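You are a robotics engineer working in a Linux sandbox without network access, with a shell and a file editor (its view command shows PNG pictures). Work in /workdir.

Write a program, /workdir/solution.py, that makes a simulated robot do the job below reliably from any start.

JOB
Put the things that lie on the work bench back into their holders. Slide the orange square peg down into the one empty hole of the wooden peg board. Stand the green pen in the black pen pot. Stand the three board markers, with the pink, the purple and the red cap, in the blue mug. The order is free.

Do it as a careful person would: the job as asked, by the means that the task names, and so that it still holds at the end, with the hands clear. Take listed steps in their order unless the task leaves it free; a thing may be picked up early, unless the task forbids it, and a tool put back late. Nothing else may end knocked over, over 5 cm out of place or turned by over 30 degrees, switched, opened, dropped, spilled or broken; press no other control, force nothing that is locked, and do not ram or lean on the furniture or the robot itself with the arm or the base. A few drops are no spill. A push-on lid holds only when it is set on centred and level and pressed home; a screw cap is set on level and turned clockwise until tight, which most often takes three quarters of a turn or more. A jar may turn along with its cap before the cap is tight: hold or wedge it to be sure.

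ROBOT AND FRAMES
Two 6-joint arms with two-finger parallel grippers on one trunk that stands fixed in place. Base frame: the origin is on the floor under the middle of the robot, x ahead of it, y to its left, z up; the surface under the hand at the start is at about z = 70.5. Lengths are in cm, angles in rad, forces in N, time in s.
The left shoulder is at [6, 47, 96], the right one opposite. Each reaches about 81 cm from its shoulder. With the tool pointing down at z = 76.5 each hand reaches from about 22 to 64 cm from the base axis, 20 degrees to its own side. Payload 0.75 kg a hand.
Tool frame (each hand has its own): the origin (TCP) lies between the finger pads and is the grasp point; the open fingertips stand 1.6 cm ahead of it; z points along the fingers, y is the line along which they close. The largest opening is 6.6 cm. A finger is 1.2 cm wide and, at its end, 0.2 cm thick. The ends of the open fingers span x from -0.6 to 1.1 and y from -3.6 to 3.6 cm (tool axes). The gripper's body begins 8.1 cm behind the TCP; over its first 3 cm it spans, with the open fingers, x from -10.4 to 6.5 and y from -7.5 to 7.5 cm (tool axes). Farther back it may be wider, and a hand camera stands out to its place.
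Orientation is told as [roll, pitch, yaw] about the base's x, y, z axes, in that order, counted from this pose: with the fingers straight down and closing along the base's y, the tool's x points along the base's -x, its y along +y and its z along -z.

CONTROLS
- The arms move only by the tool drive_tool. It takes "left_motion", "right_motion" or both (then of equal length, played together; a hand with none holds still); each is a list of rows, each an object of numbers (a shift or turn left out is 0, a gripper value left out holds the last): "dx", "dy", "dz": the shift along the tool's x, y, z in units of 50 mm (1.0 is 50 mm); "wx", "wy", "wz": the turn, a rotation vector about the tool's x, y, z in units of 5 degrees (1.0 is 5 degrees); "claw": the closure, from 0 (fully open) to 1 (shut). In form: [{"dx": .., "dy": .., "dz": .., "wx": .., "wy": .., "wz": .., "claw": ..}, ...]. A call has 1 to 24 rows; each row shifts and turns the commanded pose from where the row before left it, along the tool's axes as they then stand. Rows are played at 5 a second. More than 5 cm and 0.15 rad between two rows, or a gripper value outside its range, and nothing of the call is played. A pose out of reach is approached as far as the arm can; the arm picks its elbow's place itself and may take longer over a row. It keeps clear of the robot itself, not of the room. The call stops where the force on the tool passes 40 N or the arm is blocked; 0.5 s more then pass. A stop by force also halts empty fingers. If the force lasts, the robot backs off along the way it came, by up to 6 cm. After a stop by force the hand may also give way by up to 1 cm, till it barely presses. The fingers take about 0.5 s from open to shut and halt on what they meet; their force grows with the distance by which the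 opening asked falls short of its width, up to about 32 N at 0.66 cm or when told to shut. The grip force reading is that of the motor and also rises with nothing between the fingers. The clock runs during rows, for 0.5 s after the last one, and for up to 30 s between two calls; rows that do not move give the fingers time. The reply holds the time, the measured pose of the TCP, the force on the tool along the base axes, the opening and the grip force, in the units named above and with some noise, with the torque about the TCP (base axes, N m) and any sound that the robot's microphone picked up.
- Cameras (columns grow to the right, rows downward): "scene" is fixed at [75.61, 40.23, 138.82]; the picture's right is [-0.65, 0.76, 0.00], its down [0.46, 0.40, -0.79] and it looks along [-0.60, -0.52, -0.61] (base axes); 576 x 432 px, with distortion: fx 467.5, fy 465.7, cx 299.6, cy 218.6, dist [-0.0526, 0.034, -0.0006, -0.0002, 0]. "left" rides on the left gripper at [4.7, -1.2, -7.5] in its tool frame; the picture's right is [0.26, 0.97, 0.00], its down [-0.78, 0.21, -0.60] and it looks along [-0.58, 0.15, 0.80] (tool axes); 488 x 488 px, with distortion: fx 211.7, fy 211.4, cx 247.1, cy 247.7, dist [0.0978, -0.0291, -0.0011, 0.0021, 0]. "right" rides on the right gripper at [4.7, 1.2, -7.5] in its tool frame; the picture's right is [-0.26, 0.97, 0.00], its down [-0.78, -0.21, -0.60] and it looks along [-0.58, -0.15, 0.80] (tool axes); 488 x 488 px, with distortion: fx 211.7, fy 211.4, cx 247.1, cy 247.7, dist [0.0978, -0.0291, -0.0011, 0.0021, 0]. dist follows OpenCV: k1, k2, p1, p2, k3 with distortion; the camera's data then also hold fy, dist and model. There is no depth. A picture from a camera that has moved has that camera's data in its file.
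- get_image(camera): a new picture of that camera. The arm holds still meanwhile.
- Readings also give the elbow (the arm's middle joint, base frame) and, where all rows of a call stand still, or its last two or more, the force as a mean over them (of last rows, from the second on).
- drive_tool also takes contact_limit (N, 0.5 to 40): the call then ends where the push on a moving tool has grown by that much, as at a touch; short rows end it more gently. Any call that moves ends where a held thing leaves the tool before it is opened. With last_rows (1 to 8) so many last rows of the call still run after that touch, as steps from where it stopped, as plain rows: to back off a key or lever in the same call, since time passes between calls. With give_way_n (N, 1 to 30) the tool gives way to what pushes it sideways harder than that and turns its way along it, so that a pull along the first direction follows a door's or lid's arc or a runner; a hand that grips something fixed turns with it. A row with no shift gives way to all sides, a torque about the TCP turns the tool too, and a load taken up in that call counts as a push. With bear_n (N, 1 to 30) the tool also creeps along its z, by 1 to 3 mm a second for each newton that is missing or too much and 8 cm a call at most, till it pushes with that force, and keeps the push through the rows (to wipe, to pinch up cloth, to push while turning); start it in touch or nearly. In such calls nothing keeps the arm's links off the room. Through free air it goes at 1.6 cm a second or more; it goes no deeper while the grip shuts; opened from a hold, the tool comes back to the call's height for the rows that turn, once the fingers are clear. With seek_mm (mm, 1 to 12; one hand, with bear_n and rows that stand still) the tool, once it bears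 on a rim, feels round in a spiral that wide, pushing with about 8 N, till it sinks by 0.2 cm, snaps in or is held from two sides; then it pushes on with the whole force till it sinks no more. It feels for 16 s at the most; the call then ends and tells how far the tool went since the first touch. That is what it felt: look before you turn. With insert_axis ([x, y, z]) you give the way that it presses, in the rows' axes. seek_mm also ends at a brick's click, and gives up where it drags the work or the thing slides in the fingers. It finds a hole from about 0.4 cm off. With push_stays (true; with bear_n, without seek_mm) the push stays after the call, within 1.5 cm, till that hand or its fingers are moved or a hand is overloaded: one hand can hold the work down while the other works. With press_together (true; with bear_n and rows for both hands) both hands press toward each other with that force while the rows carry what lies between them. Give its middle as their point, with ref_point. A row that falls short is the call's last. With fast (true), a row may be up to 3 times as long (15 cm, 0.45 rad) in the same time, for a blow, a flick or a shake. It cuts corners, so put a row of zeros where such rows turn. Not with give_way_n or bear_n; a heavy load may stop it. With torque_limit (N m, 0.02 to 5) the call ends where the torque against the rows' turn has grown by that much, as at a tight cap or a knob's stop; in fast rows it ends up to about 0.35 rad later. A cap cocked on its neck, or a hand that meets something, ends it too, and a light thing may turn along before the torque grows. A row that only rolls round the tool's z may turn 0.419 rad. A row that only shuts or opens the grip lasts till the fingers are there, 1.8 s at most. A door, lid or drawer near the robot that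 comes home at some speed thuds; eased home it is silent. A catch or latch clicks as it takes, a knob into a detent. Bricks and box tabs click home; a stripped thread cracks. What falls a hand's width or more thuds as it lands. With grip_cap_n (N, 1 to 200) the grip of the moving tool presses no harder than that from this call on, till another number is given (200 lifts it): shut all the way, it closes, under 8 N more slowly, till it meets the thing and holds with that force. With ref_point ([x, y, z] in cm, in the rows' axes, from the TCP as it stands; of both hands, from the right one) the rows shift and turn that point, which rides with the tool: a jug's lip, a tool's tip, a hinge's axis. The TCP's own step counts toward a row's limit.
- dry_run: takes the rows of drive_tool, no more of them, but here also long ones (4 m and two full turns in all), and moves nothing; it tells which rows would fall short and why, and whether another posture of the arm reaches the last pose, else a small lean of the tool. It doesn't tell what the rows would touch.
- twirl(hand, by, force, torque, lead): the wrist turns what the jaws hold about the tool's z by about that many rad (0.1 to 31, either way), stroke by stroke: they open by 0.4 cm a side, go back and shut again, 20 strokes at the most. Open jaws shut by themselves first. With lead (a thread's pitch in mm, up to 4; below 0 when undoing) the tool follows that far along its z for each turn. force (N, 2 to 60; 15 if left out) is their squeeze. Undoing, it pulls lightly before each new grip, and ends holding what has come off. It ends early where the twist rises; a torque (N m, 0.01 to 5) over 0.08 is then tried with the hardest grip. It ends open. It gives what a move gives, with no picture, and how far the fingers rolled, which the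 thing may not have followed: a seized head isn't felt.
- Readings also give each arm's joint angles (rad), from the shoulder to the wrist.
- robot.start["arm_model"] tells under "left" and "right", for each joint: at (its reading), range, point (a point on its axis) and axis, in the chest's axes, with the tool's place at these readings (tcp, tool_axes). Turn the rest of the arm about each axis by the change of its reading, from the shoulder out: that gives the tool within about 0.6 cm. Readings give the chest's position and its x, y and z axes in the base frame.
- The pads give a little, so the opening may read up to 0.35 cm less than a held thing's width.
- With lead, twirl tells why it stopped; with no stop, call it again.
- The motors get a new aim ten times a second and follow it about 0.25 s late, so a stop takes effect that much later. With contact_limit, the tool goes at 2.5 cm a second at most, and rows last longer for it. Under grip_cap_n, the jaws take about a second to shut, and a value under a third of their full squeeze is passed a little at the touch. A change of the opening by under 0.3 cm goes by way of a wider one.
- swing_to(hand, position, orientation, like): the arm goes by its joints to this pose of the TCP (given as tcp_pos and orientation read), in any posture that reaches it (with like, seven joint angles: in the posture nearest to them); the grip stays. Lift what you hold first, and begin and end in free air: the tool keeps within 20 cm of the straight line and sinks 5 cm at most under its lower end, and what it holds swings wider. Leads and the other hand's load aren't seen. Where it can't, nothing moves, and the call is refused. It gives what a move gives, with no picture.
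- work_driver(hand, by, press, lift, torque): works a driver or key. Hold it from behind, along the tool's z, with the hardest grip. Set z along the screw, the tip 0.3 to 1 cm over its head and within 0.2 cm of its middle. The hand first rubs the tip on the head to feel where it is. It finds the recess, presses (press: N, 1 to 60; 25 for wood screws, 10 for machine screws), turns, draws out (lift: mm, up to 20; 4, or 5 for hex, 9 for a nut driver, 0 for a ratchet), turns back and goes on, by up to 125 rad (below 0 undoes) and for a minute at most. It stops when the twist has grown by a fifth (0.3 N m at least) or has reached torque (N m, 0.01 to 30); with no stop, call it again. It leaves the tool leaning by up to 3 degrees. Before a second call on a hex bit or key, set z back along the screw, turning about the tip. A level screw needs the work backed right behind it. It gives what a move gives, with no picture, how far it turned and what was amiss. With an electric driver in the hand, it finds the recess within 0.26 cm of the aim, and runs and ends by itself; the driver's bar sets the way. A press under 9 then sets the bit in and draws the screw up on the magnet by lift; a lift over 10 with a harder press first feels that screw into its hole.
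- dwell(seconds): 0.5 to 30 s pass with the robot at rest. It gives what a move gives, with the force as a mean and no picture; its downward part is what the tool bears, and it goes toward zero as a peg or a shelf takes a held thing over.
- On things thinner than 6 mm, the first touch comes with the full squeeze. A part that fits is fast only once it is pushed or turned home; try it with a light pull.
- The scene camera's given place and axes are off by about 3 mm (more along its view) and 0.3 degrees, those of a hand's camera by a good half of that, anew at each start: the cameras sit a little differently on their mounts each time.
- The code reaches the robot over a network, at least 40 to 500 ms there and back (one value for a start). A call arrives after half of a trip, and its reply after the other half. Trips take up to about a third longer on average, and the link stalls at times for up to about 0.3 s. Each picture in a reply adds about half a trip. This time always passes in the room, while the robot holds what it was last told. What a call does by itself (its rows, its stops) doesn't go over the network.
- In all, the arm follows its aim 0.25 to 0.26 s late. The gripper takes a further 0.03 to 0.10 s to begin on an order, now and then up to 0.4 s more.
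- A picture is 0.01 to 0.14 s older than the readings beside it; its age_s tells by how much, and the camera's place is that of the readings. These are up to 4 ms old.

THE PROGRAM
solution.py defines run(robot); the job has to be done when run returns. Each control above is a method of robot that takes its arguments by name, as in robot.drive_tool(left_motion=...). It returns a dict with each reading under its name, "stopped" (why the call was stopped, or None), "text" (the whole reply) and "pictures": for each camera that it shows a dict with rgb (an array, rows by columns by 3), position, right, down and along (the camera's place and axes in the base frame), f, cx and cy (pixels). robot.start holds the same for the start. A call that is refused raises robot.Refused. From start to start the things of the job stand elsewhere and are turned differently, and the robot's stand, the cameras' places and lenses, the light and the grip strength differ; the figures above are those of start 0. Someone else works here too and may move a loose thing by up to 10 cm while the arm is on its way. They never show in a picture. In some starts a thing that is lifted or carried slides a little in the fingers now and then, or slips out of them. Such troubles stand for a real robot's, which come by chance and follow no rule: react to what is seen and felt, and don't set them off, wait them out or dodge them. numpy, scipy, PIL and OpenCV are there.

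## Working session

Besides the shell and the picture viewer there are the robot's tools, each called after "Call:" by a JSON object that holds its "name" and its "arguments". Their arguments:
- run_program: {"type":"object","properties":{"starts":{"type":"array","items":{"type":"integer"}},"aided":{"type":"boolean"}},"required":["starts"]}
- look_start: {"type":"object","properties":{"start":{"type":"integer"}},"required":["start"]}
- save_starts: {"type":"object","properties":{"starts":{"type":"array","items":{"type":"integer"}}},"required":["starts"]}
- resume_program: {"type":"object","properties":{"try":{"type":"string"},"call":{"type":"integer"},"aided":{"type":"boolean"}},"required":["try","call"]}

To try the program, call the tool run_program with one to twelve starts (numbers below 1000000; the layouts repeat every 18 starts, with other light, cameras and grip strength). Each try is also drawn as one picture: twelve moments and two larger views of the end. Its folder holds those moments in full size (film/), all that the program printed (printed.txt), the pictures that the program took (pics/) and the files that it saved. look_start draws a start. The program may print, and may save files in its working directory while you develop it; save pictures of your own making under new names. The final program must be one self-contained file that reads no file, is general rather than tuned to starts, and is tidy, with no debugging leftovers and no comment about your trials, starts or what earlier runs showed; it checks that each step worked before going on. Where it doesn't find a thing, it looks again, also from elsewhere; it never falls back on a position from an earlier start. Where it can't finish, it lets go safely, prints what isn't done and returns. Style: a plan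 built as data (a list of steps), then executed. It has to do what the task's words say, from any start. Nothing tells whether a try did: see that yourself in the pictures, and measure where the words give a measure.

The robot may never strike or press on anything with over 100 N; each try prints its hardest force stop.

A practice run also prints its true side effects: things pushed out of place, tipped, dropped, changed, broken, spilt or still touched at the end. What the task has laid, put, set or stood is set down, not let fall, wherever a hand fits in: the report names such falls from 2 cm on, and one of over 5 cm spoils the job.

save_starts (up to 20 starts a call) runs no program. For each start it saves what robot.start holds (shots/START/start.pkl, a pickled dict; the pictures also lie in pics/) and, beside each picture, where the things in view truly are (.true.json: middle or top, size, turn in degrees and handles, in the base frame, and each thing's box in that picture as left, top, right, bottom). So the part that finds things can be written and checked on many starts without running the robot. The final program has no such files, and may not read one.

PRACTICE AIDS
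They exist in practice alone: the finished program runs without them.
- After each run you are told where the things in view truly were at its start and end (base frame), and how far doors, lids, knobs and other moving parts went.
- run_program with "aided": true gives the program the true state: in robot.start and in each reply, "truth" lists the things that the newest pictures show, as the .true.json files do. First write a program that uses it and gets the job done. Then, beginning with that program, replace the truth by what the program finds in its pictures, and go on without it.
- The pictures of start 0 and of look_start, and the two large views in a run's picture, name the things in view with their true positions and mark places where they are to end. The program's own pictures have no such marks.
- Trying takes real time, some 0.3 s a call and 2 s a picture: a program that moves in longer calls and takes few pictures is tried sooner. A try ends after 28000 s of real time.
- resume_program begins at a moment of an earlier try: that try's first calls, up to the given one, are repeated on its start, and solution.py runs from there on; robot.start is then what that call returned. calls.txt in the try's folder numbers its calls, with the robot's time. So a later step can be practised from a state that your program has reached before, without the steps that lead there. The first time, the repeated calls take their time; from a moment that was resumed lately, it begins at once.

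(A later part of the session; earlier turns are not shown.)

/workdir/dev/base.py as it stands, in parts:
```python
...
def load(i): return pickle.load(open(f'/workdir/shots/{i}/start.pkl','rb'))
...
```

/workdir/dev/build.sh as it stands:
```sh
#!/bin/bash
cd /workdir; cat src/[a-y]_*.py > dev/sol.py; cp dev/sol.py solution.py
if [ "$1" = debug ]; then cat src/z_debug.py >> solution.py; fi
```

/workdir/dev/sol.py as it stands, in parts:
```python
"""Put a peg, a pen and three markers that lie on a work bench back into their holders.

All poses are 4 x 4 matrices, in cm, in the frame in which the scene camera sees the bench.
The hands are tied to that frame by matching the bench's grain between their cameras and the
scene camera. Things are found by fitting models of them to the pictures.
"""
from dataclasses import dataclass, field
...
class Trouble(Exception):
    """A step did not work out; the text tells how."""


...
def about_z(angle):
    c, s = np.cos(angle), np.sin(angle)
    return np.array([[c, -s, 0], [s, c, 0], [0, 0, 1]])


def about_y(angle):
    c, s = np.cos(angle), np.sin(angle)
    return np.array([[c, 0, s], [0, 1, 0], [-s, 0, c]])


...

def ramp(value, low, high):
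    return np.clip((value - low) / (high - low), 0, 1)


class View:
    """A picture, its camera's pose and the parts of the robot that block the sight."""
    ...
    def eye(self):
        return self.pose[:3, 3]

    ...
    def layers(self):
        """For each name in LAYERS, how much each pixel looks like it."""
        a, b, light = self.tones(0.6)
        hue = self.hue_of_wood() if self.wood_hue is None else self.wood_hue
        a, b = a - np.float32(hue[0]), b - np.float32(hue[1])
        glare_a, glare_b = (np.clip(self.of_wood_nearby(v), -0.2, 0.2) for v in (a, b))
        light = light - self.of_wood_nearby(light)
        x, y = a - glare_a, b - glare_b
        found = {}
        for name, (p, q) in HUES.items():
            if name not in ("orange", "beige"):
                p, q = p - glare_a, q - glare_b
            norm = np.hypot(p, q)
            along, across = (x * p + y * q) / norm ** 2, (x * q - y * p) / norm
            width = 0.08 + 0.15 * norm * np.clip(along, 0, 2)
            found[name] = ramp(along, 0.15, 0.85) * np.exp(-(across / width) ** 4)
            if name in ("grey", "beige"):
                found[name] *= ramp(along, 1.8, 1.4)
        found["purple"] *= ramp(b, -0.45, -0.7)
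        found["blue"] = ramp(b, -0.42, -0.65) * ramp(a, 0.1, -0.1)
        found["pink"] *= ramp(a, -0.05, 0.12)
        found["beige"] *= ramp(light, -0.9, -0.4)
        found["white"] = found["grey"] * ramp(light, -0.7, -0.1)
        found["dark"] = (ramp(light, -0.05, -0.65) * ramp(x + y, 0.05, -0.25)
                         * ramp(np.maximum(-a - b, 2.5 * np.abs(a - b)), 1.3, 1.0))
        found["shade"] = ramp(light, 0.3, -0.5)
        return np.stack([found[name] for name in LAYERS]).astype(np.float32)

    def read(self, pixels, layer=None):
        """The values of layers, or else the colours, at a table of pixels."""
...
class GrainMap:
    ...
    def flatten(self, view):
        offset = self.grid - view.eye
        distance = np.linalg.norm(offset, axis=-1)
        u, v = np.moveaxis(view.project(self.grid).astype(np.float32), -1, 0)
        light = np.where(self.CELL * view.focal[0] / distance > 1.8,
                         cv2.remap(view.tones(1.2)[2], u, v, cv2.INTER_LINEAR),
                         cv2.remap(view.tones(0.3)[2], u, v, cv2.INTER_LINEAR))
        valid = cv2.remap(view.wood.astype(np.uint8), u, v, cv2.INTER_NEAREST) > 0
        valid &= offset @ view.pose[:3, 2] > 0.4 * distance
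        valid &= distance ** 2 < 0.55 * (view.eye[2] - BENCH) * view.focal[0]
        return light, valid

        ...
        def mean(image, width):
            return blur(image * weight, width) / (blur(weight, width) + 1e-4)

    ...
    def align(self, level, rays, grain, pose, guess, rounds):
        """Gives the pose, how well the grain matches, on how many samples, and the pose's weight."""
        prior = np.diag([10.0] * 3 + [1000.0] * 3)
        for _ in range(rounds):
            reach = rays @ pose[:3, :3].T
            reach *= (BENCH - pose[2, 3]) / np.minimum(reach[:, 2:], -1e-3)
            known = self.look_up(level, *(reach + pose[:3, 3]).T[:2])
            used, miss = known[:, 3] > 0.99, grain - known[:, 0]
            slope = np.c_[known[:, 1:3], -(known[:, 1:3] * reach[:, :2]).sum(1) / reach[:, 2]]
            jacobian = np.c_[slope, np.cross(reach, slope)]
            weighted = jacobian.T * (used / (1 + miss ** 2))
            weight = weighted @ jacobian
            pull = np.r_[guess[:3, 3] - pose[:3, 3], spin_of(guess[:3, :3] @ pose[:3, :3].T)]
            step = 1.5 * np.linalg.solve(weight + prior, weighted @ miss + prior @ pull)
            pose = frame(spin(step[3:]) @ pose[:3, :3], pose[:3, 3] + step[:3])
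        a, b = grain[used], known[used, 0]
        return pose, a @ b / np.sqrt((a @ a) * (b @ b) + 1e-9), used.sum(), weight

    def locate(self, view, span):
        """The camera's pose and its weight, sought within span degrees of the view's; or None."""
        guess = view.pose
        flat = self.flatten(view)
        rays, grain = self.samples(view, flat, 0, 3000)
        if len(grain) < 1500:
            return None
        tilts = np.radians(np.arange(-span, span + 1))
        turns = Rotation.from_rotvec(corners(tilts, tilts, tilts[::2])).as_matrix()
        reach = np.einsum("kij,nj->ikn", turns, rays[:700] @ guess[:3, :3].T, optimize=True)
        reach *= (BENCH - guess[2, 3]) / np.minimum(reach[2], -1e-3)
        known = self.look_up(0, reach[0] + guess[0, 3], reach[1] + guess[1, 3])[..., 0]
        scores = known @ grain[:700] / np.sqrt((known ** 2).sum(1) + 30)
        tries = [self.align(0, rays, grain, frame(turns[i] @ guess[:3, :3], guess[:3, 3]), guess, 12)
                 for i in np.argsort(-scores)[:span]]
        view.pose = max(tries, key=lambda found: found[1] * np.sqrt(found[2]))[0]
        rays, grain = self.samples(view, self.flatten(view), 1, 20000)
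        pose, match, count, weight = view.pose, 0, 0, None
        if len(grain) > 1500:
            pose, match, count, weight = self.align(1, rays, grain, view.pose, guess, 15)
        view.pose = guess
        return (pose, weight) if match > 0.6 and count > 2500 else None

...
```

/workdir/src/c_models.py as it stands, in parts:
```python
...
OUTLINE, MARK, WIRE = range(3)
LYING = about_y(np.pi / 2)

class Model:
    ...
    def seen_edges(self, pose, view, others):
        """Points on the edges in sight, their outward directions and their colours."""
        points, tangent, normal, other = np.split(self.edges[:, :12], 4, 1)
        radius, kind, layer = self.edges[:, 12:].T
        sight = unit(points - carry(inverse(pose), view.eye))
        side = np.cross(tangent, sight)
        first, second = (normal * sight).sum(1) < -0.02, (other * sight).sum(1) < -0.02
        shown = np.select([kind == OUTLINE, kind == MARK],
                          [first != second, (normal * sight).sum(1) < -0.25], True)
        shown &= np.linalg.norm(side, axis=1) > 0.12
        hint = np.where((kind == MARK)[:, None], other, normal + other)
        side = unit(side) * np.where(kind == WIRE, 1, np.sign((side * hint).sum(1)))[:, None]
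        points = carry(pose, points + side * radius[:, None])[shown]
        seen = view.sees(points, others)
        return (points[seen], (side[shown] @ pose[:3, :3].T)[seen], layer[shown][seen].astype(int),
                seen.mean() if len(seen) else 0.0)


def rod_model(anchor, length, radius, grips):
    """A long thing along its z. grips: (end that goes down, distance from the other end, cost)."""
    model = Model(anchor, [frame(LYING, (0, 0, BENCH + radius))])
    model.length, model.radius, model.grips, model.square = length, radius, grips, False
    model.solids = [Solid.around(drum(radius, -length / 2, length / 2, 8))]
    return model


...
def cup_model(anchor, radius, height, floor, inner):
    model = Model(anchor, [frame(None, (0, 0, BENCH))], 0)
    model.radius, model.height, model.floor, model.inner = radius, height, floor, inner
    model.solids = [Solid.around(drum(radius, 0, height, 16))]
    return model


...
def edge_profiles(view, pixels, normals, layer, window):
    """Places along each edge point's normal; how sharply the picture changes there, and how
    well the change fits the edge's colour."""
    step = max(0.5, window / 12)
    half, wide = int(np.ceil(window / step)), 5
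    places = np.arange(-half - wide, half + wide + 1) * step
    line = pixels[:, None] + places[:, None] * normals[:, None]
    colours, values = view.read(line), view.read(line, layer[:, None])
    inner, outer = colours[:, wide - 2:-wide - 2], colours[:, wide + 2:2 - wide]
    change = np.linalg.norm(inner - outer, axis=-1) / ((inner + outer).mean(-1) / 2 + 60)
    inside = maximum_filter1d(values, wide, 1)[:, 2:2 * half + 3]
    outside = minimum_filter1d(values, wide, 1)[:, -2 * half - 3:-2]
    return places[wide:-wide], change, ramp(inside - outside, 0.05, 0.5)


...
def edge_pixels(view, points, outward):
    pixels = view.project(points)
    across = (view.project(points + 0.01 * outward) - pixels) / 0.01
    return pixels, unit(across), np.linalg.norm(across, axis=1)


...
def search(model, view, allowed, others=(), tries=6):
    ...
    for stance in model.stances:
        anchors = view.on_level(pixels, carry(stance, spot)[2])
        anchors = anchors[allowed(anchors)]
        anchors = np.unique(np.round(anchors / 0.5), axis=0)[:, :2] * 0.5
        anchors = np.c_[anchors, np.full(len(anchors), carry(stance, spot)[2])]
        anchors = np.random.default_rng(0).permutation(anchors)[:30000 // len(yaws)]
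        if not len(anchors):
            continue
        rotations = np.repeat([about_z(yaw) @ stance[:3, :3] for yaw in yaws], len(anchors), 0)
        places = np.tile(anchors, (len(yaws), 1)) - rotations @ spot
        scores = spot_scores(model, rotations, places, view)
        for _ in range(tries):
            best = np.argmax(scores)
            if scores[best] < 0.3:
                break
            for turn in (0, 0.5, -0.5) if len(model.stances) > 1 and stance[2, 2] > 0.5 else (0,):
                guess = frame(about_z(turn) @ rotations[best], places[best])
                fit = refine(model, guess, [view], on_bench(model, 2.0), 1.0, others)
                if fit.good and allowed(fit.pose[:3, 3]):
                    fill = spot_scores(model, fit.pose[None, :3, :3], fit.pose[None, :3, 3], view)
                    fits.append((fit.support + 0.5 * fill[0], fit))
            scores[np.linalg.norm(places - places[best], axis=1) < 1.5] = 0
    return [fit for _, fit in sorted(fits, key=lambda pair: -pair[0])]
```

View /workdir/start0/pics/000_right.png

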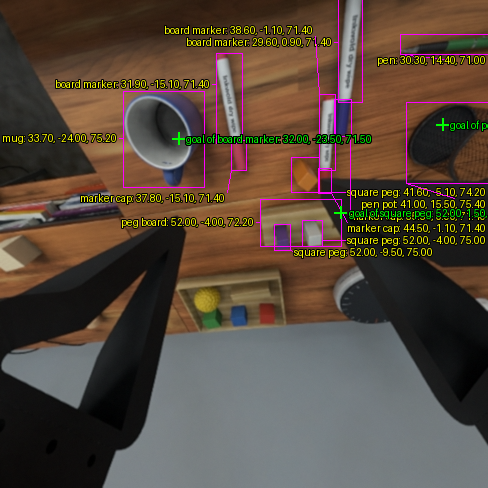

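```bash
cd /workdir && cat > src/a_geometry.py <<'E'
"""Put a peg, a pen and three markers that lie on a work bench back into their holders.

All poses are 4 x 4 matrices, in cm, in the frame in which the scene camera sees the bench.
The hands are tied to that frame by matching the bench's grain between their cameras and the
scene camera. Things are found by fitting models of them to the pictures.
"""
from dataclasses import dataclass
from functools import cached_property
from itertools import product

import cv2
import numpy as np
from scipy.ndimage import maximum_filter1d, median_filter, minimum_filter1d
from scipy.optimize import least_squares
from scipy.spatial import ConvexHull
from scipy.spatial.transform import Rotation

BENCH = 70.5
EX, EY, EZ = np.eye(3)


class Trouble(Exception):
    """A step did not work out; the text tells how."""


# ---------------------------------------------------------------- geometry

def norm(vectors):
    return np.linalg.norm(vectors, axis=-1)


def unit(vectors):
    return vectors / np.maximum(norm(vectors), 1e-9)[..., None]


def ramp(value, low, high):
    return np.clip((value - low) / (high - low), 0, 1)


def frame(rotation=None, origin=(0, 0, 0)):
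    """A pose, or a stack of them."""
    rotation, origin = np.eye(3) if rotation is None else rotation, np.asarray(origin)
    pose = np.zeros(np.broadcast_shapes(rotation.shape[:-2], origin.shape[:-1]) + (4, 4))
    pose[..., :3, :3], pose[..., :3, 3], pose[..., 3, 3] = rotation, origin, 1
    return pose


def inverse(pose):
    return np.linalg.inv(pose)


def carry(pose, points):
    """Points given in a pose's own axes, in the outer ones."""
    points = np.asarray(points, float)
    origin = pose[..., :3, 3] if points.ndim == 1 else pose[..., None, :3, 3]
    return points @ np.swapaxes(pose[..., :3, :3], -1, -2) + origin


def shifted(pose, by):
    return frame(pose[..., :3, :3], pose[..., :3, 3] + by)


def spin(vectors):
    turns = Rotation.from_rotvec(np.reshape(vectors, (-1, 3))).as_matrix()
    return turns.reshape(np.shape(vectors) + (3,))


def spin_of(rotations):
    return Rotation.from_matrix(rotations).as_rotvec()


def about(axis, angles):
    return spin(np.multiply.outer(angles, axis))


def twist(six):
    return frame(spin(six[3:]), six[:3])


def difference(pose, other):
    """The shift and the turn that lead from the other pose to this one."""
    turn = spin_of(pose[..., :3, :3] @ np.swapaxes(other[..., :3, :3], -1, -2))
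    return np.concatenate([pose[..., :3, 3] - other[..., :3, 3], turn], -1)


def apart(pose, other):
    """How far two poses differ at points a hand's width from their origins."""
    change = difference(pose, other)
    return norm(change[..., :3]) + 8 * norm(change[..., 3:])


def circle(count):
    angles = np.arange(count) * 2 * np.pi / count
    return np.stack([np.cos(angles), np.sin(angles), np.zeros(count)], -1)


def corners(xs, ys, zs):
    return np.array(list(product(xs, ys, zs)), float)


def drum(radius, heights, sides=12):
    return np.vstack([circle(sides) * radius + height * EZ for height in heights])


def balls(centres, radius):
    return np.c_[centres, np.full(len(centres), radius)]


def segment_gap(spheres, starts, ends):
    """For each segment, its distance from the nearest of the spheres."""
    along, offsets = (ends - starts)[:, None], spheres[:, :3] - starts[:, None]
    share = np.clip((offsets * along).sum(-1) / (along * along).sum(-1), 0, 1)
    return (norm(offsets - share[..., None] * along) - spheres[:, 3]).min(-1, initial=np.inf)


@dataclass
class Solid:
    """A convex body: its corners and the planes of its faces."""
    points: np.ndarray
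    planes: np.ndarray

    @classmethod
    def around(cls, points):
        return cls(points, np.unique(ConvexHull(points).equations.round(4), axis=0))

    def at(self, pose):
        return Solid(carry(pose, self.points), self.planes @ inverse(pose))

    def gap(self, points):
        return (points @ self.planes[:, :3].T + self.planes[:, 3]).max(-1)

    def hides(self, eye, points, grow):
        start = self.planes[:, :3] @ eye + self.planes[:, 3] - grow
        rate = (points - eye) @ self.planes[:, :3].T
        meet = -start / np.where(np.abs(rate) < 1e-9, 1e-9, rate)
        enter = np.where(rate <= -1e-9, meet, 0).max(-1)
        leave = np.where(rate > -1e-9, meet, 1).min(-1)
        return np.maximum(enter, 0) < np.minimum(leave, 1)


E
python - <<'E'
import re
s=open('/workdir/src/b_pictures.py').read()
s=s.replace('''def ramp(value, low, high):
    return np.clip((value - low) / (high - low), 0, 1)


''','')
s=s.replace('''            norm = np.hypot(p, q)
            along, across = (x * p + y * q) / norm ** 2, (x * q - y * p) / norm
            width = 0.08 + 0.15 * norm * np.clip(along, 0, 2)''','''            size = np.hypot(p, q)
            along, across = (x * p + y * q) / size ** 2, (x * q - y * p) / size
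            width = 0.08 + 0.15 * size * np.clip(along, 0, 2)''')
s=s.replace("np.linalg.norm(offset, axis=-1)","norm(offset)")
s=s.replace('''            pull = np.r_[guess[:3, 3] - pose[:3, 3], spin_of(guess[:3, :3] @ pose[:3, :3].T)]
            step = 1.5 * np.linalg.solve(weight + prior, weighted @ miss + prior @ pull)''','''            pull = weighted @ miss + prior @ difference(guess, pose)
            step = 1.5 * np.linalg.solve(weight + prior, pull)''')
s=s.replace("Rotation.from_rotvec(corners(tilts, tilts, tilts[::2])).as_matrix()","spin(corners(tilts, tilts, tilts[::2]))")
open('/workdir/src/b_pictures.py','w').write(s.rstrip()+"\n\n\n")
s=open('/workdir/src/c_models.py').read()
s=s.replace("about_y(np.pi / 2)","about(EY, np.pi / 2)").replace("about_z(yaw)","about(EZ, yaw)").replace("about_z(turn)","about(EZ, turn)")
s=s.replace("drum(radius, -length / 2, length / 2, 8)","drum(radius * 1.05, [-length / 2, length / 2], 8)").replace("drum(radius, 0, height, 16)","drum(radius, [0, height], 16)")
s=s.replace("np.linalg.norm(side, axis=1)","norm(side)").replace("np.linalg.norm(inner - outer, axis=-1)","norm(inner - outer)").replace("np.linalg.norm(across, axis=1)","norm(across)").replace("np.linalg.norm(places - places[best], axis=1)","norm(places - places[best])")
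open('/workdir/src/c_models.py','w').write(s.rstrip()+"\n\n\n")
E
cat > src/d_arms.py <<'E'
# ---------------------------------------------------------------- the arms

UPPER_ARM, ELBOW_SET, FOREARM, TOOL = np.hypot(30, 6), np.arctan2(6, 30), 30.0, 20.0
FINGERS_DOWN = np.diag([-1.0, 1.0, -1.0])
FULL_OPENING, FINGERTIP = 6.6, 1.6
PLATFORM_EDGE, PLATFORM_TOP = 17.5, 85.2
PLATFORM = balls(corners([16.7], np.arange(-60, 61, 2), [79.3, 81.8, 84.4]), 1.0)

# The joint angles that are used: elbow up, wrist bent one way, away from the joints' ends.
JOINT_LOW = np.array([-2.9, -1.7, ELBOW_SET + 0.28, -2.9, 0.3, -2.95])
JOINT_HIGH = np.array([2.9, 1.18, 2.95, 2.9, 2.12, 2.95])
JOINT_EASE = np.array([0.3, 0.1, 0.4, 0.4, 0.35, 0.35])

# How far friction leaves each joint from its aim after it has risen, and after it has sunk.
JOINT_LAG = np.array([[-4, -11, -14, -7, -6, -7], [4, 27, 7, 7, 10, 7]]) / 1000


def shoulder(side):
    return np.array([6.0, 47.0 * side, 96.0])


def forward(side, joints):
    """The elbow's place and the tool's pose of the left (1) or right (-1) arm."""
    q = np.moveaxis(joints, -1, 0)
    swing = about(EZ, -side * q[0])
    elbow = shoulder(side) + UPPER_ARM * (swing @ about(EY, q[1] + ELBOW_SET))[..., 2]
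    forearm = swing @ about(EY, q[1] + q[2])
    tool = forearm @ about(EZ, -side * q[3]) @ about(EY, q[4]) @ about(EZ, -side * q[5])
    return elbow, frame(tool, elbow + FOREARM * forearm[..., 2] + TOOL * tool[..., 2])


def backward(side, pose):
    """The joint angles for a tool's pose; the elbow comes out straight where it is too far."""
    wrist = pose[..., :3, 3] - TOOL * pose[..., :3, 2] - shoulder(side)
    x, y, z = np.moveaxis(wrist, -1, 0)
    cosine = (norm(wrist) ** 2 - UPPER_ARM ** 2 - FOREARM ** 2) / (2 * UPPER_ARM * FOREARM)
    swing, bend = np.arctan2(y, x), np.arccos(np.clip(cosine, -1, 1))
    lean = (np.arctan2(np.hypot(x, y), z)
            - np.arctan2(FOREARM * np.sin(bend), UPPER_ARM + FOREARM * np.cos(bend)))
    rest = about(EY, -lean - bend) @ about(EZ, -swing) @ pose[..., :3, :3]
    return np.stack([-side * swing, lean - ELBOW_SET, bend + ELBOW_SET,
                     -side * np.arctan2(rest[..., 1, 2], rest[..., 0, 2]),
                     np.arccos(np.clip(rest[..., 2, 2], -1, 1)),
                     -side * np.arctan2(rest[..., 2, 1], -rest[..., 2, 0])], -1)


def strain(joints):
    """A cost that grows toward the ends of the joints' ranges and is endless beyond them."""
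    room = np.minimum(joints - JOINT_LOW, JOINT_HIGH - joints) / JOINT_EASE
    return np.where(room.min(-1) < 0, np.inf, (ramp(room, 1, 0) ** 2).sum(-1))


def eased(count):
    return np.sin(np.linspace(0, np.pi / 2, count + 1)[1:]) ** 2


FINGER = Solid.around(np.vstack([
    corners([-half, half], [inner, outer], [z])
    for z, half, inner, outer in ((FINGERTIP, 0.6, 0.0, 0.25), (-4, 2.1, 0.3, 2.5), (-7, 2.7, 0.4, 2.9))]))
LINK = Solid.around(drum(4.2, [-3, 33], 8))


def fingers(opening):
    return [FINGER.at(frame(about(EZ, turn)) @ frame(None, opening / 2 * EY)) for turn in (0, np.pi)]


def hand_body(side):
    """Rail, camera, bracket and wrist in the tool's axes."""
    return [Solid.around(points) for points in (
        corners([-3.6, 2.6], [-7.5, 7.5], [-10.5, -7.3]),
        corners([2, 6.5], [-2.3 * side, -0.1 * side], [-9.6, -7.0]),
        corners([-11.4, -3], [-2.6, 2.6], [-16, -10.8]),
        drum(3.9, [-23.5, -10.5], 8))]


class Arm:
    """One arm: where it truly is, and how to bring it somewhere in spite of its friction."""

    def __init__(self, robot, hand):
        self.robot, self.hand, self.side = robot, hand, 1 if hand == "left" else -1
        self.body = hand_body(self.side)
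        self.offsets, self.base, self.mount_error = np.zeros(6), np.eye(4), np.eye(4)
        self.lag = JOINT_LAG.copy()
        self.load, self.grip = None, None   # the held thing, and the tool's pose in its axes
        self.take_readings(robot.start)
        self.aim, self.aim_known = self.joints, False
        camera = View(robot.start["pictures"][hand]).pose
        self.mount = inverse(forward(self.side, self.joints)[1]) @ camera

    def take_readings(self, reply):
        turn = Rotation.from_euler("xyz", reply[self.hand + "_orientation"]).as_matrix()
        self.joints = backward(self.side, frame(turn @ FINGERS_DOWN, reply[self.hand + "_tcp_pos"]))
        self.opening = reply[self.hand + "_grip_width"]

    def links(self, joints):
        elbow, tool = forward(self.side, joints + self.offsets)
        return carry(self.base, elbow), self.base @ tool

    @property
    def pose(self):
        return self.links(self.joints)[1]

    def camera(self, joints):
        return self.links(joints)[1] @ self.mount @ self.mount_error

    def solve(self, poses):
        return backward(self.side, inverse(self.base) @ poses) - self.offsets

    def solids(self):
        elbow, tool = self.links(self.joints)
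        parts = [part.at(tool) for part in fingers(self.opening) + self.body]
        for end in (shoulder(self.side), carry(tool, -TOOL * EZ)):
            axis = unit(end - elbow)
            parts.append(LINK.at(frame(about(unit(np.cross(EZ, axis)), np.arccos(axis[2])), elbow)))
        return parts

    def rows(self, aims):
        """Rows for drive_tool that lead from the present aim through these."""
        poses = [forward(self.side, self.aim)[1]]
        for last, aim in zip([self.aim, *aims], aims):
            change = difference(forward(self.side, aim)[1], poses[-1])
            count = int(max(norm(change[:3]) / 4.4, norm(change[3:]) / 0.135)) + 1
            poses.extend(forward(self.side, np.linspace(last, aim, count + 1)[1:])[1])
        steps = inverse(poses[:-1]) @ np.array(poses[1:])
        values = np.c_[steps[:, :3, 3] / 5, np.degrees(spin_of(steps[:, :3, :3])) / 5]
        return [dict(zip(("dx", "dy", "dz", "wx", "wy", "wz"), row)) for row in values.tolist()]

    def drive(self, rows, **options):
        for first in range(0, len(rows), 24):
            reply = self.robot.drive_tool(**{self.hand + "_motion": rows[first:first + 24]}, **options)
            self.take_readings(reply)
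            if reply["stopped"]:
                self.aim, self.aim_known = self.joints - self.lag.mean(0), False
                raise Trouble(f"the {self.hand} arm stopped: {reply['stopped']}")

    def follow(self, path, free=True):
        """Moves through these joint angles, each joint led by as much as it lags."""
        start = goal = self.joints
        lead, sinking, aims = self.aim - start, np.zeros(6, int), []
        moved = np.zeros(6, bool)
        for joints in path:
            moves = np.abs(joints - goal) > 6e-4
            sinking = np.where(moves, joints < goal, sinking)
            lead = np.where(moves, -self.lag[sinking, range(6)], lead)
            if not aims:
                aims.append(start + lead)
            goal, moved = np.where(moves, joints, goal), moved | moves
            aims.append(goal + lead)
        rows, self.aim = self.rows(aims + aims[-1:]), aims[-1]
        self.drive(rows)
        if free and self.aim_known:
            lag = self.lag[sinking, range(6)] + 0.7 * moved * np.clip(self.joints - goal, -0.008, 0.008)
            usual = JOINT_LAG[sinking, range(6)]
            self.lag[sinking, range(6)] = np.clip(lag, usual - 0.014, usual + 0.014)

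    def slide(self, pose, step=1.0, free=True):
        """Moves the tool along a straight line."""
        start = self.pose
        change = difference(pose, start)
        shares = eased(int(apart(pose, start) / step) + 2)[:, None]
        path = self.solve(frame(spin(shares * change[3:]) @ start[:3, :3],
                                start[:3, 3] + shares * change[:3]))
        if np.abs(np.diff(np.vstack([self.joints, path]), axis=0)).max() > 0.4:
            raise Trouble(f"the {self.hand} arm cannot move straight there")
        self.follow(path, free)

    def nudge(self, point, goal, free=True):
        """Brings a point of the tool a short way to the goal, leaving the wrist as it is."""
        now = carry(self.pose, point)
        slopes = (carry(self.links(self.joints + 1e-4 * np.eye(6)[:3])[1], point) - now) / 1e-4
        change = np.r_[np.linalg.solve(slopes.T, goal - now), 0, 0, 0]
        count = int(norm(goal - now) / 0.4) + 1
        self.follow(self.joints + eased(count)[:, None] * change, free)

    def settle(self, point, goal, tolerance, tries=4):
        """Nudges till the point is near enough; gives what is left of the error."""
        for _ in range(tries):
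            if norm(goal - carry(self.pose, point)) < tolerance:
                break
            self.nudge(point, goal)
        return norm(goal - carry(self.pose, point))

    def swing(self, joints):
        """Moves by the joints in free air, after which the aim is known exactly."""
        pose = forward(self.side, joints)[1]
        angles = Rotation.from_matrix(pose[:3, :3] @ FINGERS_DOWN).as_euler("xyz")
        reply = self.robot.swing_to(hand=self.hand, position=pose[:3, 3].tolist(),
                                    orientation=angles.tolist(), like=np.insert(joints, 2, 0).tolist())
        self.take_readings(reply)
        self.aim, self.aim_known = joints, not reply["stopped"]
        if reply["stopped"]:
            self.aim = self.joints - self.lag.mean(0)
            raise Trouble(f"the {self.hand} arm stopped: {reply['stopped']}")

    def open_to(self, opening, rows=3):
        widths = np.linspace(self.opening, opening, rows + 1)[1:]
        self.drive([{"claw": float(np.clip(1 - width / FULL_OPENING, 0, 1))}
                    for width in (*widths, opening)])


class Calibration:
    """Fits the joints' offsets, the cameras' mounts and the robot's place to camera poses."""

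    SPREAD = np.array(2 * ([0.05] * 6 + [0.15] * 3 + [0.003] * 3) + [0.6] * 3 + [0.005] * 3)
    NOISE = np.diag([0.05] * 3 + [0.002] * 3) ** 2

    def __init__(self, arms):
        self.arms = arms
        self.values = np.zeros(len(self.SPREAD))
        self.samples = {arm: [] for arm in arms}

    def apply(self, values):
        *own, shared = np.split(values * self.SPREAD, [12, 24])
        middle = frame(None, (40, 0, BENCH))
        for arm, part in zip(self.arms, own):
            arm.offsets, arm.mount_error = part[:6], twist(part[6:])
            arm.base = middle @ twist(shared) @ inverse(middle)

    def misses(self, values):
        self.apply(values)
        misses = [values]
        for arm, samples in self.samples.items():
            if samples:
                joints, poses, scales = map(np.array, zip(*samples))
                miss = np.einsum("nij,nj->ni", scales, difference(arm.camera(joints), poses))
                misses.append((miss / (1 + (miss ** 2).sum(1, keepdims=True) / 25) ** 0.25).ravel())
        return np.concatenate(misses)

    def add(self, arm, joints, pose, weight):
        spread = 50 * np.linalg.inv(weight) + self.NOISE
        self.samples[arm].append((joints, pose, np.linalg.inv(np.linalg.cholesky(spread))))
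        self.values = least_squares(self.misses, self.values, max_nfev=25, ftol=1e-4).x
        self.apply(self.values)


E
dev/build.sh; cat > dev/probe_arm.py <<'E'

def run(robot):
    import pickle
    np.set_printoptions(precision=2,suppress=True,linewidth=200)
    L,R=Arm(robot,'left'),Arm(robot,'right')
    for a in (L,R):
        a.swing(a.solve(frame(about(EZ,-1.2*a.side)@FINGERS_DOWN,(14,26*a.side,102))))
    q=np.array([0.6,0.2,1.2,0,1.4,0]);L.swing(q)
    def ok(j):
        P=forward(1,np.linspace(L.aim,j,12))[1];st=inverse(P[:-1])@P[1:]
        v=np.c_[st[:,:3,3]/5,np.degrees(spin_of(st[:,:3,:3]))/5]
        t=robot.dry_run(left_motion=[dict(zip(("dx","dy","dz","wx","wy","wz"),r)) for r in v.tolist()])['text']
        return 'every row' in t,t
    for roll in (-2.95,-2.4,-2,-1.57,-0.8,0,0.8,1.57,2,2.4,2.95):
        lo,hi=1.2,2.19;txt=''
        for k in range(5):
            m=(lo+hi)/2 if k else hi
            g,t=ok(np.array([0.6,0.2,1.2,0,m,roll]))
            if g: lo=m
            else: hi=m;txt=t
            if lo==hi:break
        print(roll,round(lo,2),txt[:110])
    rng=np.random.default_rng(0);log=[]
    for k in range(6):
        while 1:
            P=frame(about(EZ,rng.uniform(-1.6,0.3))@about(EY,-rng.uniform(0,0.8))@FINGERS_DOWN@about(EZ,rng.uniform(-1,1)),(rng.uniform(30,56),rng.uniform(0,25),92))
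            if np.isfinite(strain(L.solve(P))) and np.isfinite(strain(L.solve(shifted(P,5*EZ)))):break
        g=L.solve(shifted(P,5*EZ));L.follow(L.joints+eased(int(np.abs(g-L.joints).max()/0.08)+6)[:,None]*(g-L.joints))
        out=[(L.pose-shifted(P,5*EZ))[:3,3]*10]
        L.slide(P);out.append((L.pose-P)[:3,3]*10);w=(L.joints-L.solve(P))*1000
        for i in range(3):
            L.nudge(np.zeros(3),P[:3,3]);out.append((L.pose-P)[:3,3]*10)
        print(k,' '.join(str(o.round(1)) for o in out),w.round(0))
        out=[]
        for i in range(1,6):
            g=P[:3,3]-0.3*i*EZ;L.nudge(np.zeros(3),g);out.append((L.pose[:3,3]-g)*10)
        print('   down',' '.join(str(o.round(1)) for o in out))
    print(L.lag*1000)
    L.swing(L.solve(frame(FINGERS_DOWN,(30,20,92))))
    r=robot.drive_tool(left_motion=[{'dx':0.8}]*4);print(r['stopped'],r['text'][:600])
    r=robot.drive_tool(left_motion=[{'dx':-0.8}]*2);print(r['stopped'],r['left_tcp_pos'])
E
cat dev/probe_arm.py >> solution.py; cd dev; python - <<'E'
from sol import *
from base import load
class Rb: pass
for i in range(18):
    r=Rb();r.start=load(i)
    for h in('left','right'):
        a=Arm(r,h);e=np.abs(a.joints-np.delete(r.start[h+'_joint angles'],2)).max()
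        if e>0.002 or i<2: print(i,h,e,a.mount[:3,3].round(2))
E
```

```text
0 left 0.0014834836451516065 [ 4.62 -1.2  -7.54]
0 right 0.0018065572558930154 [ 4.63  1.19 -7.51]
1 left 0.0026692148449323216 [ 4.64 -1.26 -7.59]
1 right 0.0017722827474796476 [ 4.72  1.17 -7.5 ]
2 left 0.002163065074819545 [ 4.83 -1.24 -7.57]
3 left 0.00349829463164375 [ 4.81 -1.26 -7.56]
3 right 0.0035931491870273558 [ 4.76  1.34 -7.5 ]
5 left 0.0025533144901044302 [ 4.69 -1.36 -7.59]
5 right 0.002874676186041425 [ 4.73  1.2  -7.5 ]
6 left 0.0030300936664541256 [ 4.58 -1.19 -7.56]
6 right 0.002000437691417112 [ 4.64  1.24 -7.49]
7 left 0.0020766294269683183 [ 4.77 -1.38 -7.59]
9 left 0.003013432983768327 [ 4.68 -1.15 -7.6 ]
9 right 0.0023726651411750677 [ 4.67  1.29 -7.45]
11 right 0.0033960866545338364 [ 4.68  1.17 -7.5 ]
12 left 0.002101512438057951 [ 4.82 -1.22 -7.54]
14 left 0.003434761581750101 [ 4.67 -1.34 -7.6 ]
14 right 0.004014080984131807 [ 4.71  1.19 -7.49]
15 right 0.002016661771787387 [ 4.75  1.27 -7.48]
16 right 0.0024641772742931777 [ 4.79  1.31 -7.48]
```

Call:
{"name": "run_program", "arguments": {"starts": [0]}}

```text
start 0: the program ran to its end; ended at 112 s after 79 calls; force stops 0; side effects: none; picture: runs/005_start0/film.png
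truly, at the start (base frame, cm): square peg middle [41.6, -5.1, 74.2], turned -45.0 degrees; left peg hole top [52.0, 1.5, 71.3], turned -90.0 degrees; pen middle [30.3, 14.4, 71.0], turned -96.0 degrees; pen pot middle [41.0, 15.5, 75.4], turned -115.0 degrees; board marker middle [31.9, -15.1, 71.4], turned -90.0 degrees; mug middle [33.7, -24.0, 75.2], turned -15.0 degrees; board marker middle [29.6, 0.9, 71.4], turned -90.0 degrees; board marker middle [38.6, -1.1, 71.4], turned -90.0 degrees; marker cap middle [35.5, 0.9, 71.4], turned -90.0 degrees; marker cap middle [37.8, -15.1, 71.4], turned -90.0 degrees; marker cap middle [44.5, -1.1, 71.4], turned -90.0 degrees; square peg middle [52.0, -9.5, 75.0], turned -90.0 degrees; square peg middle [52.0, -4.0, 75.0], turned -90.0 degrees; peg board middle [52.0, -4.0, 72.2], turned -90.0 degrees; kitchen scale middle [55.0, 37.0, 71.4], turned -90.0 degrees
truly, at the end (base frame, cm): square peg middle [41.6, -5.1, 74.2], turned -45.0 degrees; left peg hole top [52.0, 1.5, 71.3], turned -90.0 degrees; pen middle [30.3, 14.4, 71.0], turned -96.0 degrees; pen pot middle [41.0, 15.5, 75.4], turned -115.0 degrees; board marker middle [31.9, -15.1, 71.4], turned -90.0 degrees; mug middle [33.7, -24.0, 75.2], turned -15.0 degrees; board marker middle [29.6, 0.9, 71.4], turned -90.0 degrees; board marker middle [38.6, -1.1, 71.4], turned -90.0 degrees; marker cap middle [35.5, 0.9, 71.4], turned -90.0 degrees; marker cap middle [44.5, -1.1, 71.4], turned -90.0 degrees; marker cap middle [37.8, -15.1, 71.4], turned -90.0 degrees; kitchen scale middle [55.0, 37.0, 71.4], turned -90.0 degrees; square peg middle [52.0, -4.0, 75.0], turned -90.0 degrees; peg board middle [52.0, -4.0, 72.2], turned -90.0 degrees
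-2.95 2.19 
-2.4 2.19 
-2 2.19 
-1.57 2.19 
-0.8 2.19 
0 2.19 
0.8 2.19 
1.57 2.19 
2 2.19 
2.4 2.19 
2.95 2.19 
0 [-0.7  1.8 -4.6] [-1.3  1.5 -5.8] [-0.8  1.3 -3. ] [-0.1  1.   0.2] [-0.1  1.  -1.8] [ 3. 12.  5. -6. -1. 13.]
   down [-0.2 -0.1 -1.2] [ 1.6  1.2 -0.1] [ 0.3 -0.2  1. ] [ 0.  -0.1 -0.3] [ 0.1 -0.2  0.9]
1 [-2.   0.2 -4.3] [-0.4  1.1 -1. ] [ 1.  -2.   0.5] [-1.8  0.3 -3. ] [ 0.2 -0.4 -1.2] [-2.  2. -2.  6.  7. -9.]
   down [ 0.3 -0.7  1.9] [ 1.3 -0.3  1. ] [-1.5  0.6 -1.3] [-0.4  0.9 -0.8] [-0.2 -0.7  0.1]
2 [ 0.4 -1.9 -0.7] [ 0.8 -1.1  0.4] [ 0.4 -0.8  1.1] [-0.3  0.7 -0.1] [-0.3  0.5 -1.4] [ 4. -1. -1. -7. -6.  9.]
   down [-0.1  0.4  0.7] [-0.2  0.8 -1.4] [-0.   0.5  1.1] [ 0.2  0.1 -0.6] [ 0.3  0.4 -0.4]
3 [ 0.5  0.2 -0.7] [ 1.6  1.  -1.4] [ 1.1  1.1 -1.4] [ 0.3  0.2 -0.5] [-0.1  0.2 -0.3] [-3.  4. -2. -6. -1.  6.]
   down [-0.3 -0.4  0.9] [-0.3 -0.2  0. ] [ 0.5 -0.5  0.9] [0.3 1.  0.3] [-1.1  0.5 -1.9]
4 [ 0.6 -0.6 -1.9] [ 0.3 -0.2 -0.2] [-0.1 -0.  -0.3] [-0.1  0.1 -0.2] [-0.2  0.2  0. ] [-1. -0.  2.  4. -4. -3.]
   down [ 0.1 -0.1 -0.2] [ 0.2  0.1 -0.2] [ 1.  -0.5  0.8] [-1.1  0.5 -1.4] [-1.3  0.6 -1.4]
5 [ 2.2 -0.2 -1.3] [-0.2  0.6 -0.7] [ 1.5 -0.4  0.2] [-0.1 -0.7 -1.5] [-1.3  0.4 -3.6] [-1.  4. -5.  1.  9. -2.]
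   down [-0.3  0.2 -1.1] [-0.4  0.1  0.1] [ 0.1  0.1 -1.3] [ 0.4 -0.   1.3] [ 0.6 -0.  -0.4]
[[-0.81  3.   -1.04 -4.71 -1.55  0.5 ]
 [ 2.29 41.   13.95 -0.31  8.79  1.88]]
None t: 111.4
left_tcp_pos: [14.25, 20.08, 91.21]
left_orientation: [0.029, 0.007, -0.002]
left_contact_force: [5.8, -14.7, -0.1]
left_ft_torque: [0.28, -0.03, -0.09]
left_grip_width: 6.61
left_gripper_force: 0.1
left_joint angles: [1.274, -0.099, 0.0, 2.204, -0.002, 1.068, 1.272]
left_elbow: [7.07, 44.46, 126.3]
right_tcp_pos: [14.0, -26.03, 101.72]
right_orientation: [-0.002, 0.014, 1.201]
right_contact_force: [0.4, 1.0, 0.7]
right_ft_torque: [0.0, 0.03, -0.01]
right_grip_width: 6.63
right_gripper_force: 0.1
right_joint angles: [1.208, -0.428, 0.0, 2.135, -0.002, 1.447, 0.007]
right_elbow: [3.46,
None [21.62, 20.36, 91.57]
```

```bash
cd /workdir && dev/build.sh; cat > dev/probe_arm2.py <<'E'

def run(robot):
    import pickle
    np.set_printoptions(precision=0,suppress=True,linewidth=200)
    L,R=Arm(robot,'left'),Arm(robot,'right')
    log=[]
    orig=Arm.take_readings
    def tr(self,reply):
        orig(self,reply);log.append((self.hand,self.aim.copy(),self.joints.copy(),np.delete(reply[self.hand+'_joint angles'],2),reply['t']))
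    Arm.take_readings=tr
    def show(tag):
        print(tag,(L.joints-L.aim)*1000,(L.joints-log[-1][3])*1000)
    for a in (R,L):
        a.swing(a.solve(frame(about(EZ,-1.2*a.side)@FINGERS_DOWN,(14,26*a.side,102))))
    show('swing')
    q=np.array([0.6,0.45,1.2,0,1.4,0])
    def go(g,n=4):
        aims=list(L.aim+eased(n)[:,None]*(g-L.aim));rows=L.rows(aims+aims[-1:]);L.aim=g;L.drive(rows)
    def band():
        for s in (1,-1):
            go(q+s*0.07);go(q);show('  from %+d'%s)
    L.swing(q);show('swing')
    L.take_readings(robot.dwell(seconds=2));show('dwell')
    L.drive([{'dx':0}]*2);show('zero')
    band();band()
    go(q+[0.3,-0.3,0.3,0.8,-0.5,2],24);go(q,24);band()
    go(q+[0.3,-0.3,0.3,0.8,-0.5,2],40);go(q,40);band()
    L.swing(q+0.02);show('swing');band()
    L.swing(q-0.2);show('swing');band()
    pickle.dump(log,open('log.pkl','wb'))
E
cat dev/probe_arm2.py >> solution.py
```

```text
(no output)
```

Call:
{"name": "run_program", "arguments": {"starts": [0]}}

```text
start 0: the program ran to its end; ended at 83 s after 39 calls; force stops 0; side effects: none; picture: runs/006_start0/film.png
truly, at the start (base frame, cm): square peg middle [41.6, -5.1, 74.2], turned -45.0 degrees; left peg hole top [52.0, 1.5, 71.3], turned -90.0 degrees; pen middle [30.3, 14.4, 71.0], turned -96.0 degrees; pen pot middle [41.0, 15.5, 75.4], turned -115.0 degrees; board marker middle [31.9, -15.1, 71.4], turned -90.0 degrees; mug middle [33.7, -24.0, 75.2], turned -15.0 degrees; board marker middle [29.6, 0.9, 71.4], turned -90.0 degrees; board marker middle [38.6, -1.1, 71.4], turned -90.0 degrees; marker cap middle [35.5, 0.9, 71.4], turned -90.0 degrees; marker cap middle [37.8, -15.1, 71.4], turned -90.0 degrees; marker cap middle [44.5, -1.1, 71.4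], turned -90.0 degrees; square peg middle [52.0, -9.5, 75.0], turned -90.0 degrees; square peg middle [52.0, -4.0, 75.0], turned -90.0 degrees; peg board middle [52.0, -4.0, 72.2], turned -90.0 degrees; kitchen scale middle [55.0, 37.0, 71.4], turned -90.0 degrees
truly, at the end (base frame, cm): square peg middle [41.6, -5.1, 74.2], turned -45.0 degrees; left peg hole top [52.0, 1.5, 71.3], turned -90.0 degrees; pen middle [30.3, 14.4, 71.0], turned -96.0 degrees; pen pot middle [41.0, 15.5, 75.4], turned -115.0 degrees; board marker middle [31.9, -15.1, 71.4], turned -90.0 degrees; mug middle [33.7, -24.0, 75.2], turned -15.0 degrees; board marker middle [29.6, 0.9, 71.4], turned -90.0 degrees; board marker middle [38.6, -1.1, 71.4], turned -90.0 degrees; kitchen scale middle [55.0, 37.0, 71.4], turned -90.0 degrees; square peg middle [52.0, -4.0, 75.0], turned -90.0 degrees; marker cap middle [44.5, -1.1, 71.4], turned -90.0 degrees; marker cap middle [35.5, 0.9, 71.4], turned -90.0 degrees; peg board middle [52.0, -4.0, 72.2], turned -90.0 degrees; turntable platter top [75.0, 12.0, 75.3], turned -90.0 degrees; square peg middle [52.0, -9.5, 75.0], turned -90.0 degrees; scan turntable middle [75.0, 12.0, 72.4], turned -90.0 degrees
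swing [-2. 26. -5.  0.  5.  9.] [-1. -3.  2.  0. -1. -0.]
swing [ 5.  2. 17. -2.  5. -1.] [-1. -2.  2.  0.  0.  2.]
dwell [ 4.  5. 11. -2.  5. -2.] [-0. -2.  0.  0.  0.  1.]
zero [ 4.  5. 11. -2.  5. -2.] [-0. -2.  1.  0. -0.  1.]
  from +1 [ 6. 48. 14. -2.  2.  6.] [ 0. -3.  3. -0.  1.  1.]
  from -1 [-1.  3. -1. -7. -3. -2.] [-0. -3.  2.  0. -1. -0.]
  from +1 [ 2. 48. 13.  4.  7.  2.] [ 0. -1.  2. -1. -0.  2.]
  from -1 [-2.  1.  2. -5. -5. -2.] [-1. -1. -1.  0. -0.  0.]
  from +1 [ 4. 44. 18.  2.  9.  6.] [-0. -2.  2. -0.  1.  1.]
  from -1 [-0.  2.  2. -5. -6.  4.] [-0. -2.  1.  2. -1.  1.]
  from +1 [ 8. 56. -4. -0. 16. 11.] [ 1. -4.  2. -0. -1.  1.]
  from -1 [-3.  5. -7. -2. -2. -3.] [-0. -2.  1.  0. -0.  0.]
swing [-3.  1. -1. -5. -7. -4.] [ 1. -2.  1. -1.  1.  0.]
  from +1 [ 4. 48. 10.  2.  8.  7.] [ 0. -1. -0. -0.  1.  0.]
  from -1 [-2.  6. -8. -7.  2.  3.] [-1. -1.  2. -0.  1.  1.]
swing [ 3. 38. 22.  8.  8.  4.] [-0. -3.  6.  2. -3.  1.]
  from +1 [ 3. 50. 12.  2.  3.  7.] [ 1. -3.  2. -0. -0.  2.]
  from -1 [-3.  3.  2. -3. -9. -4.] [ 0. -1.  1. -1. -2.  1.]
```

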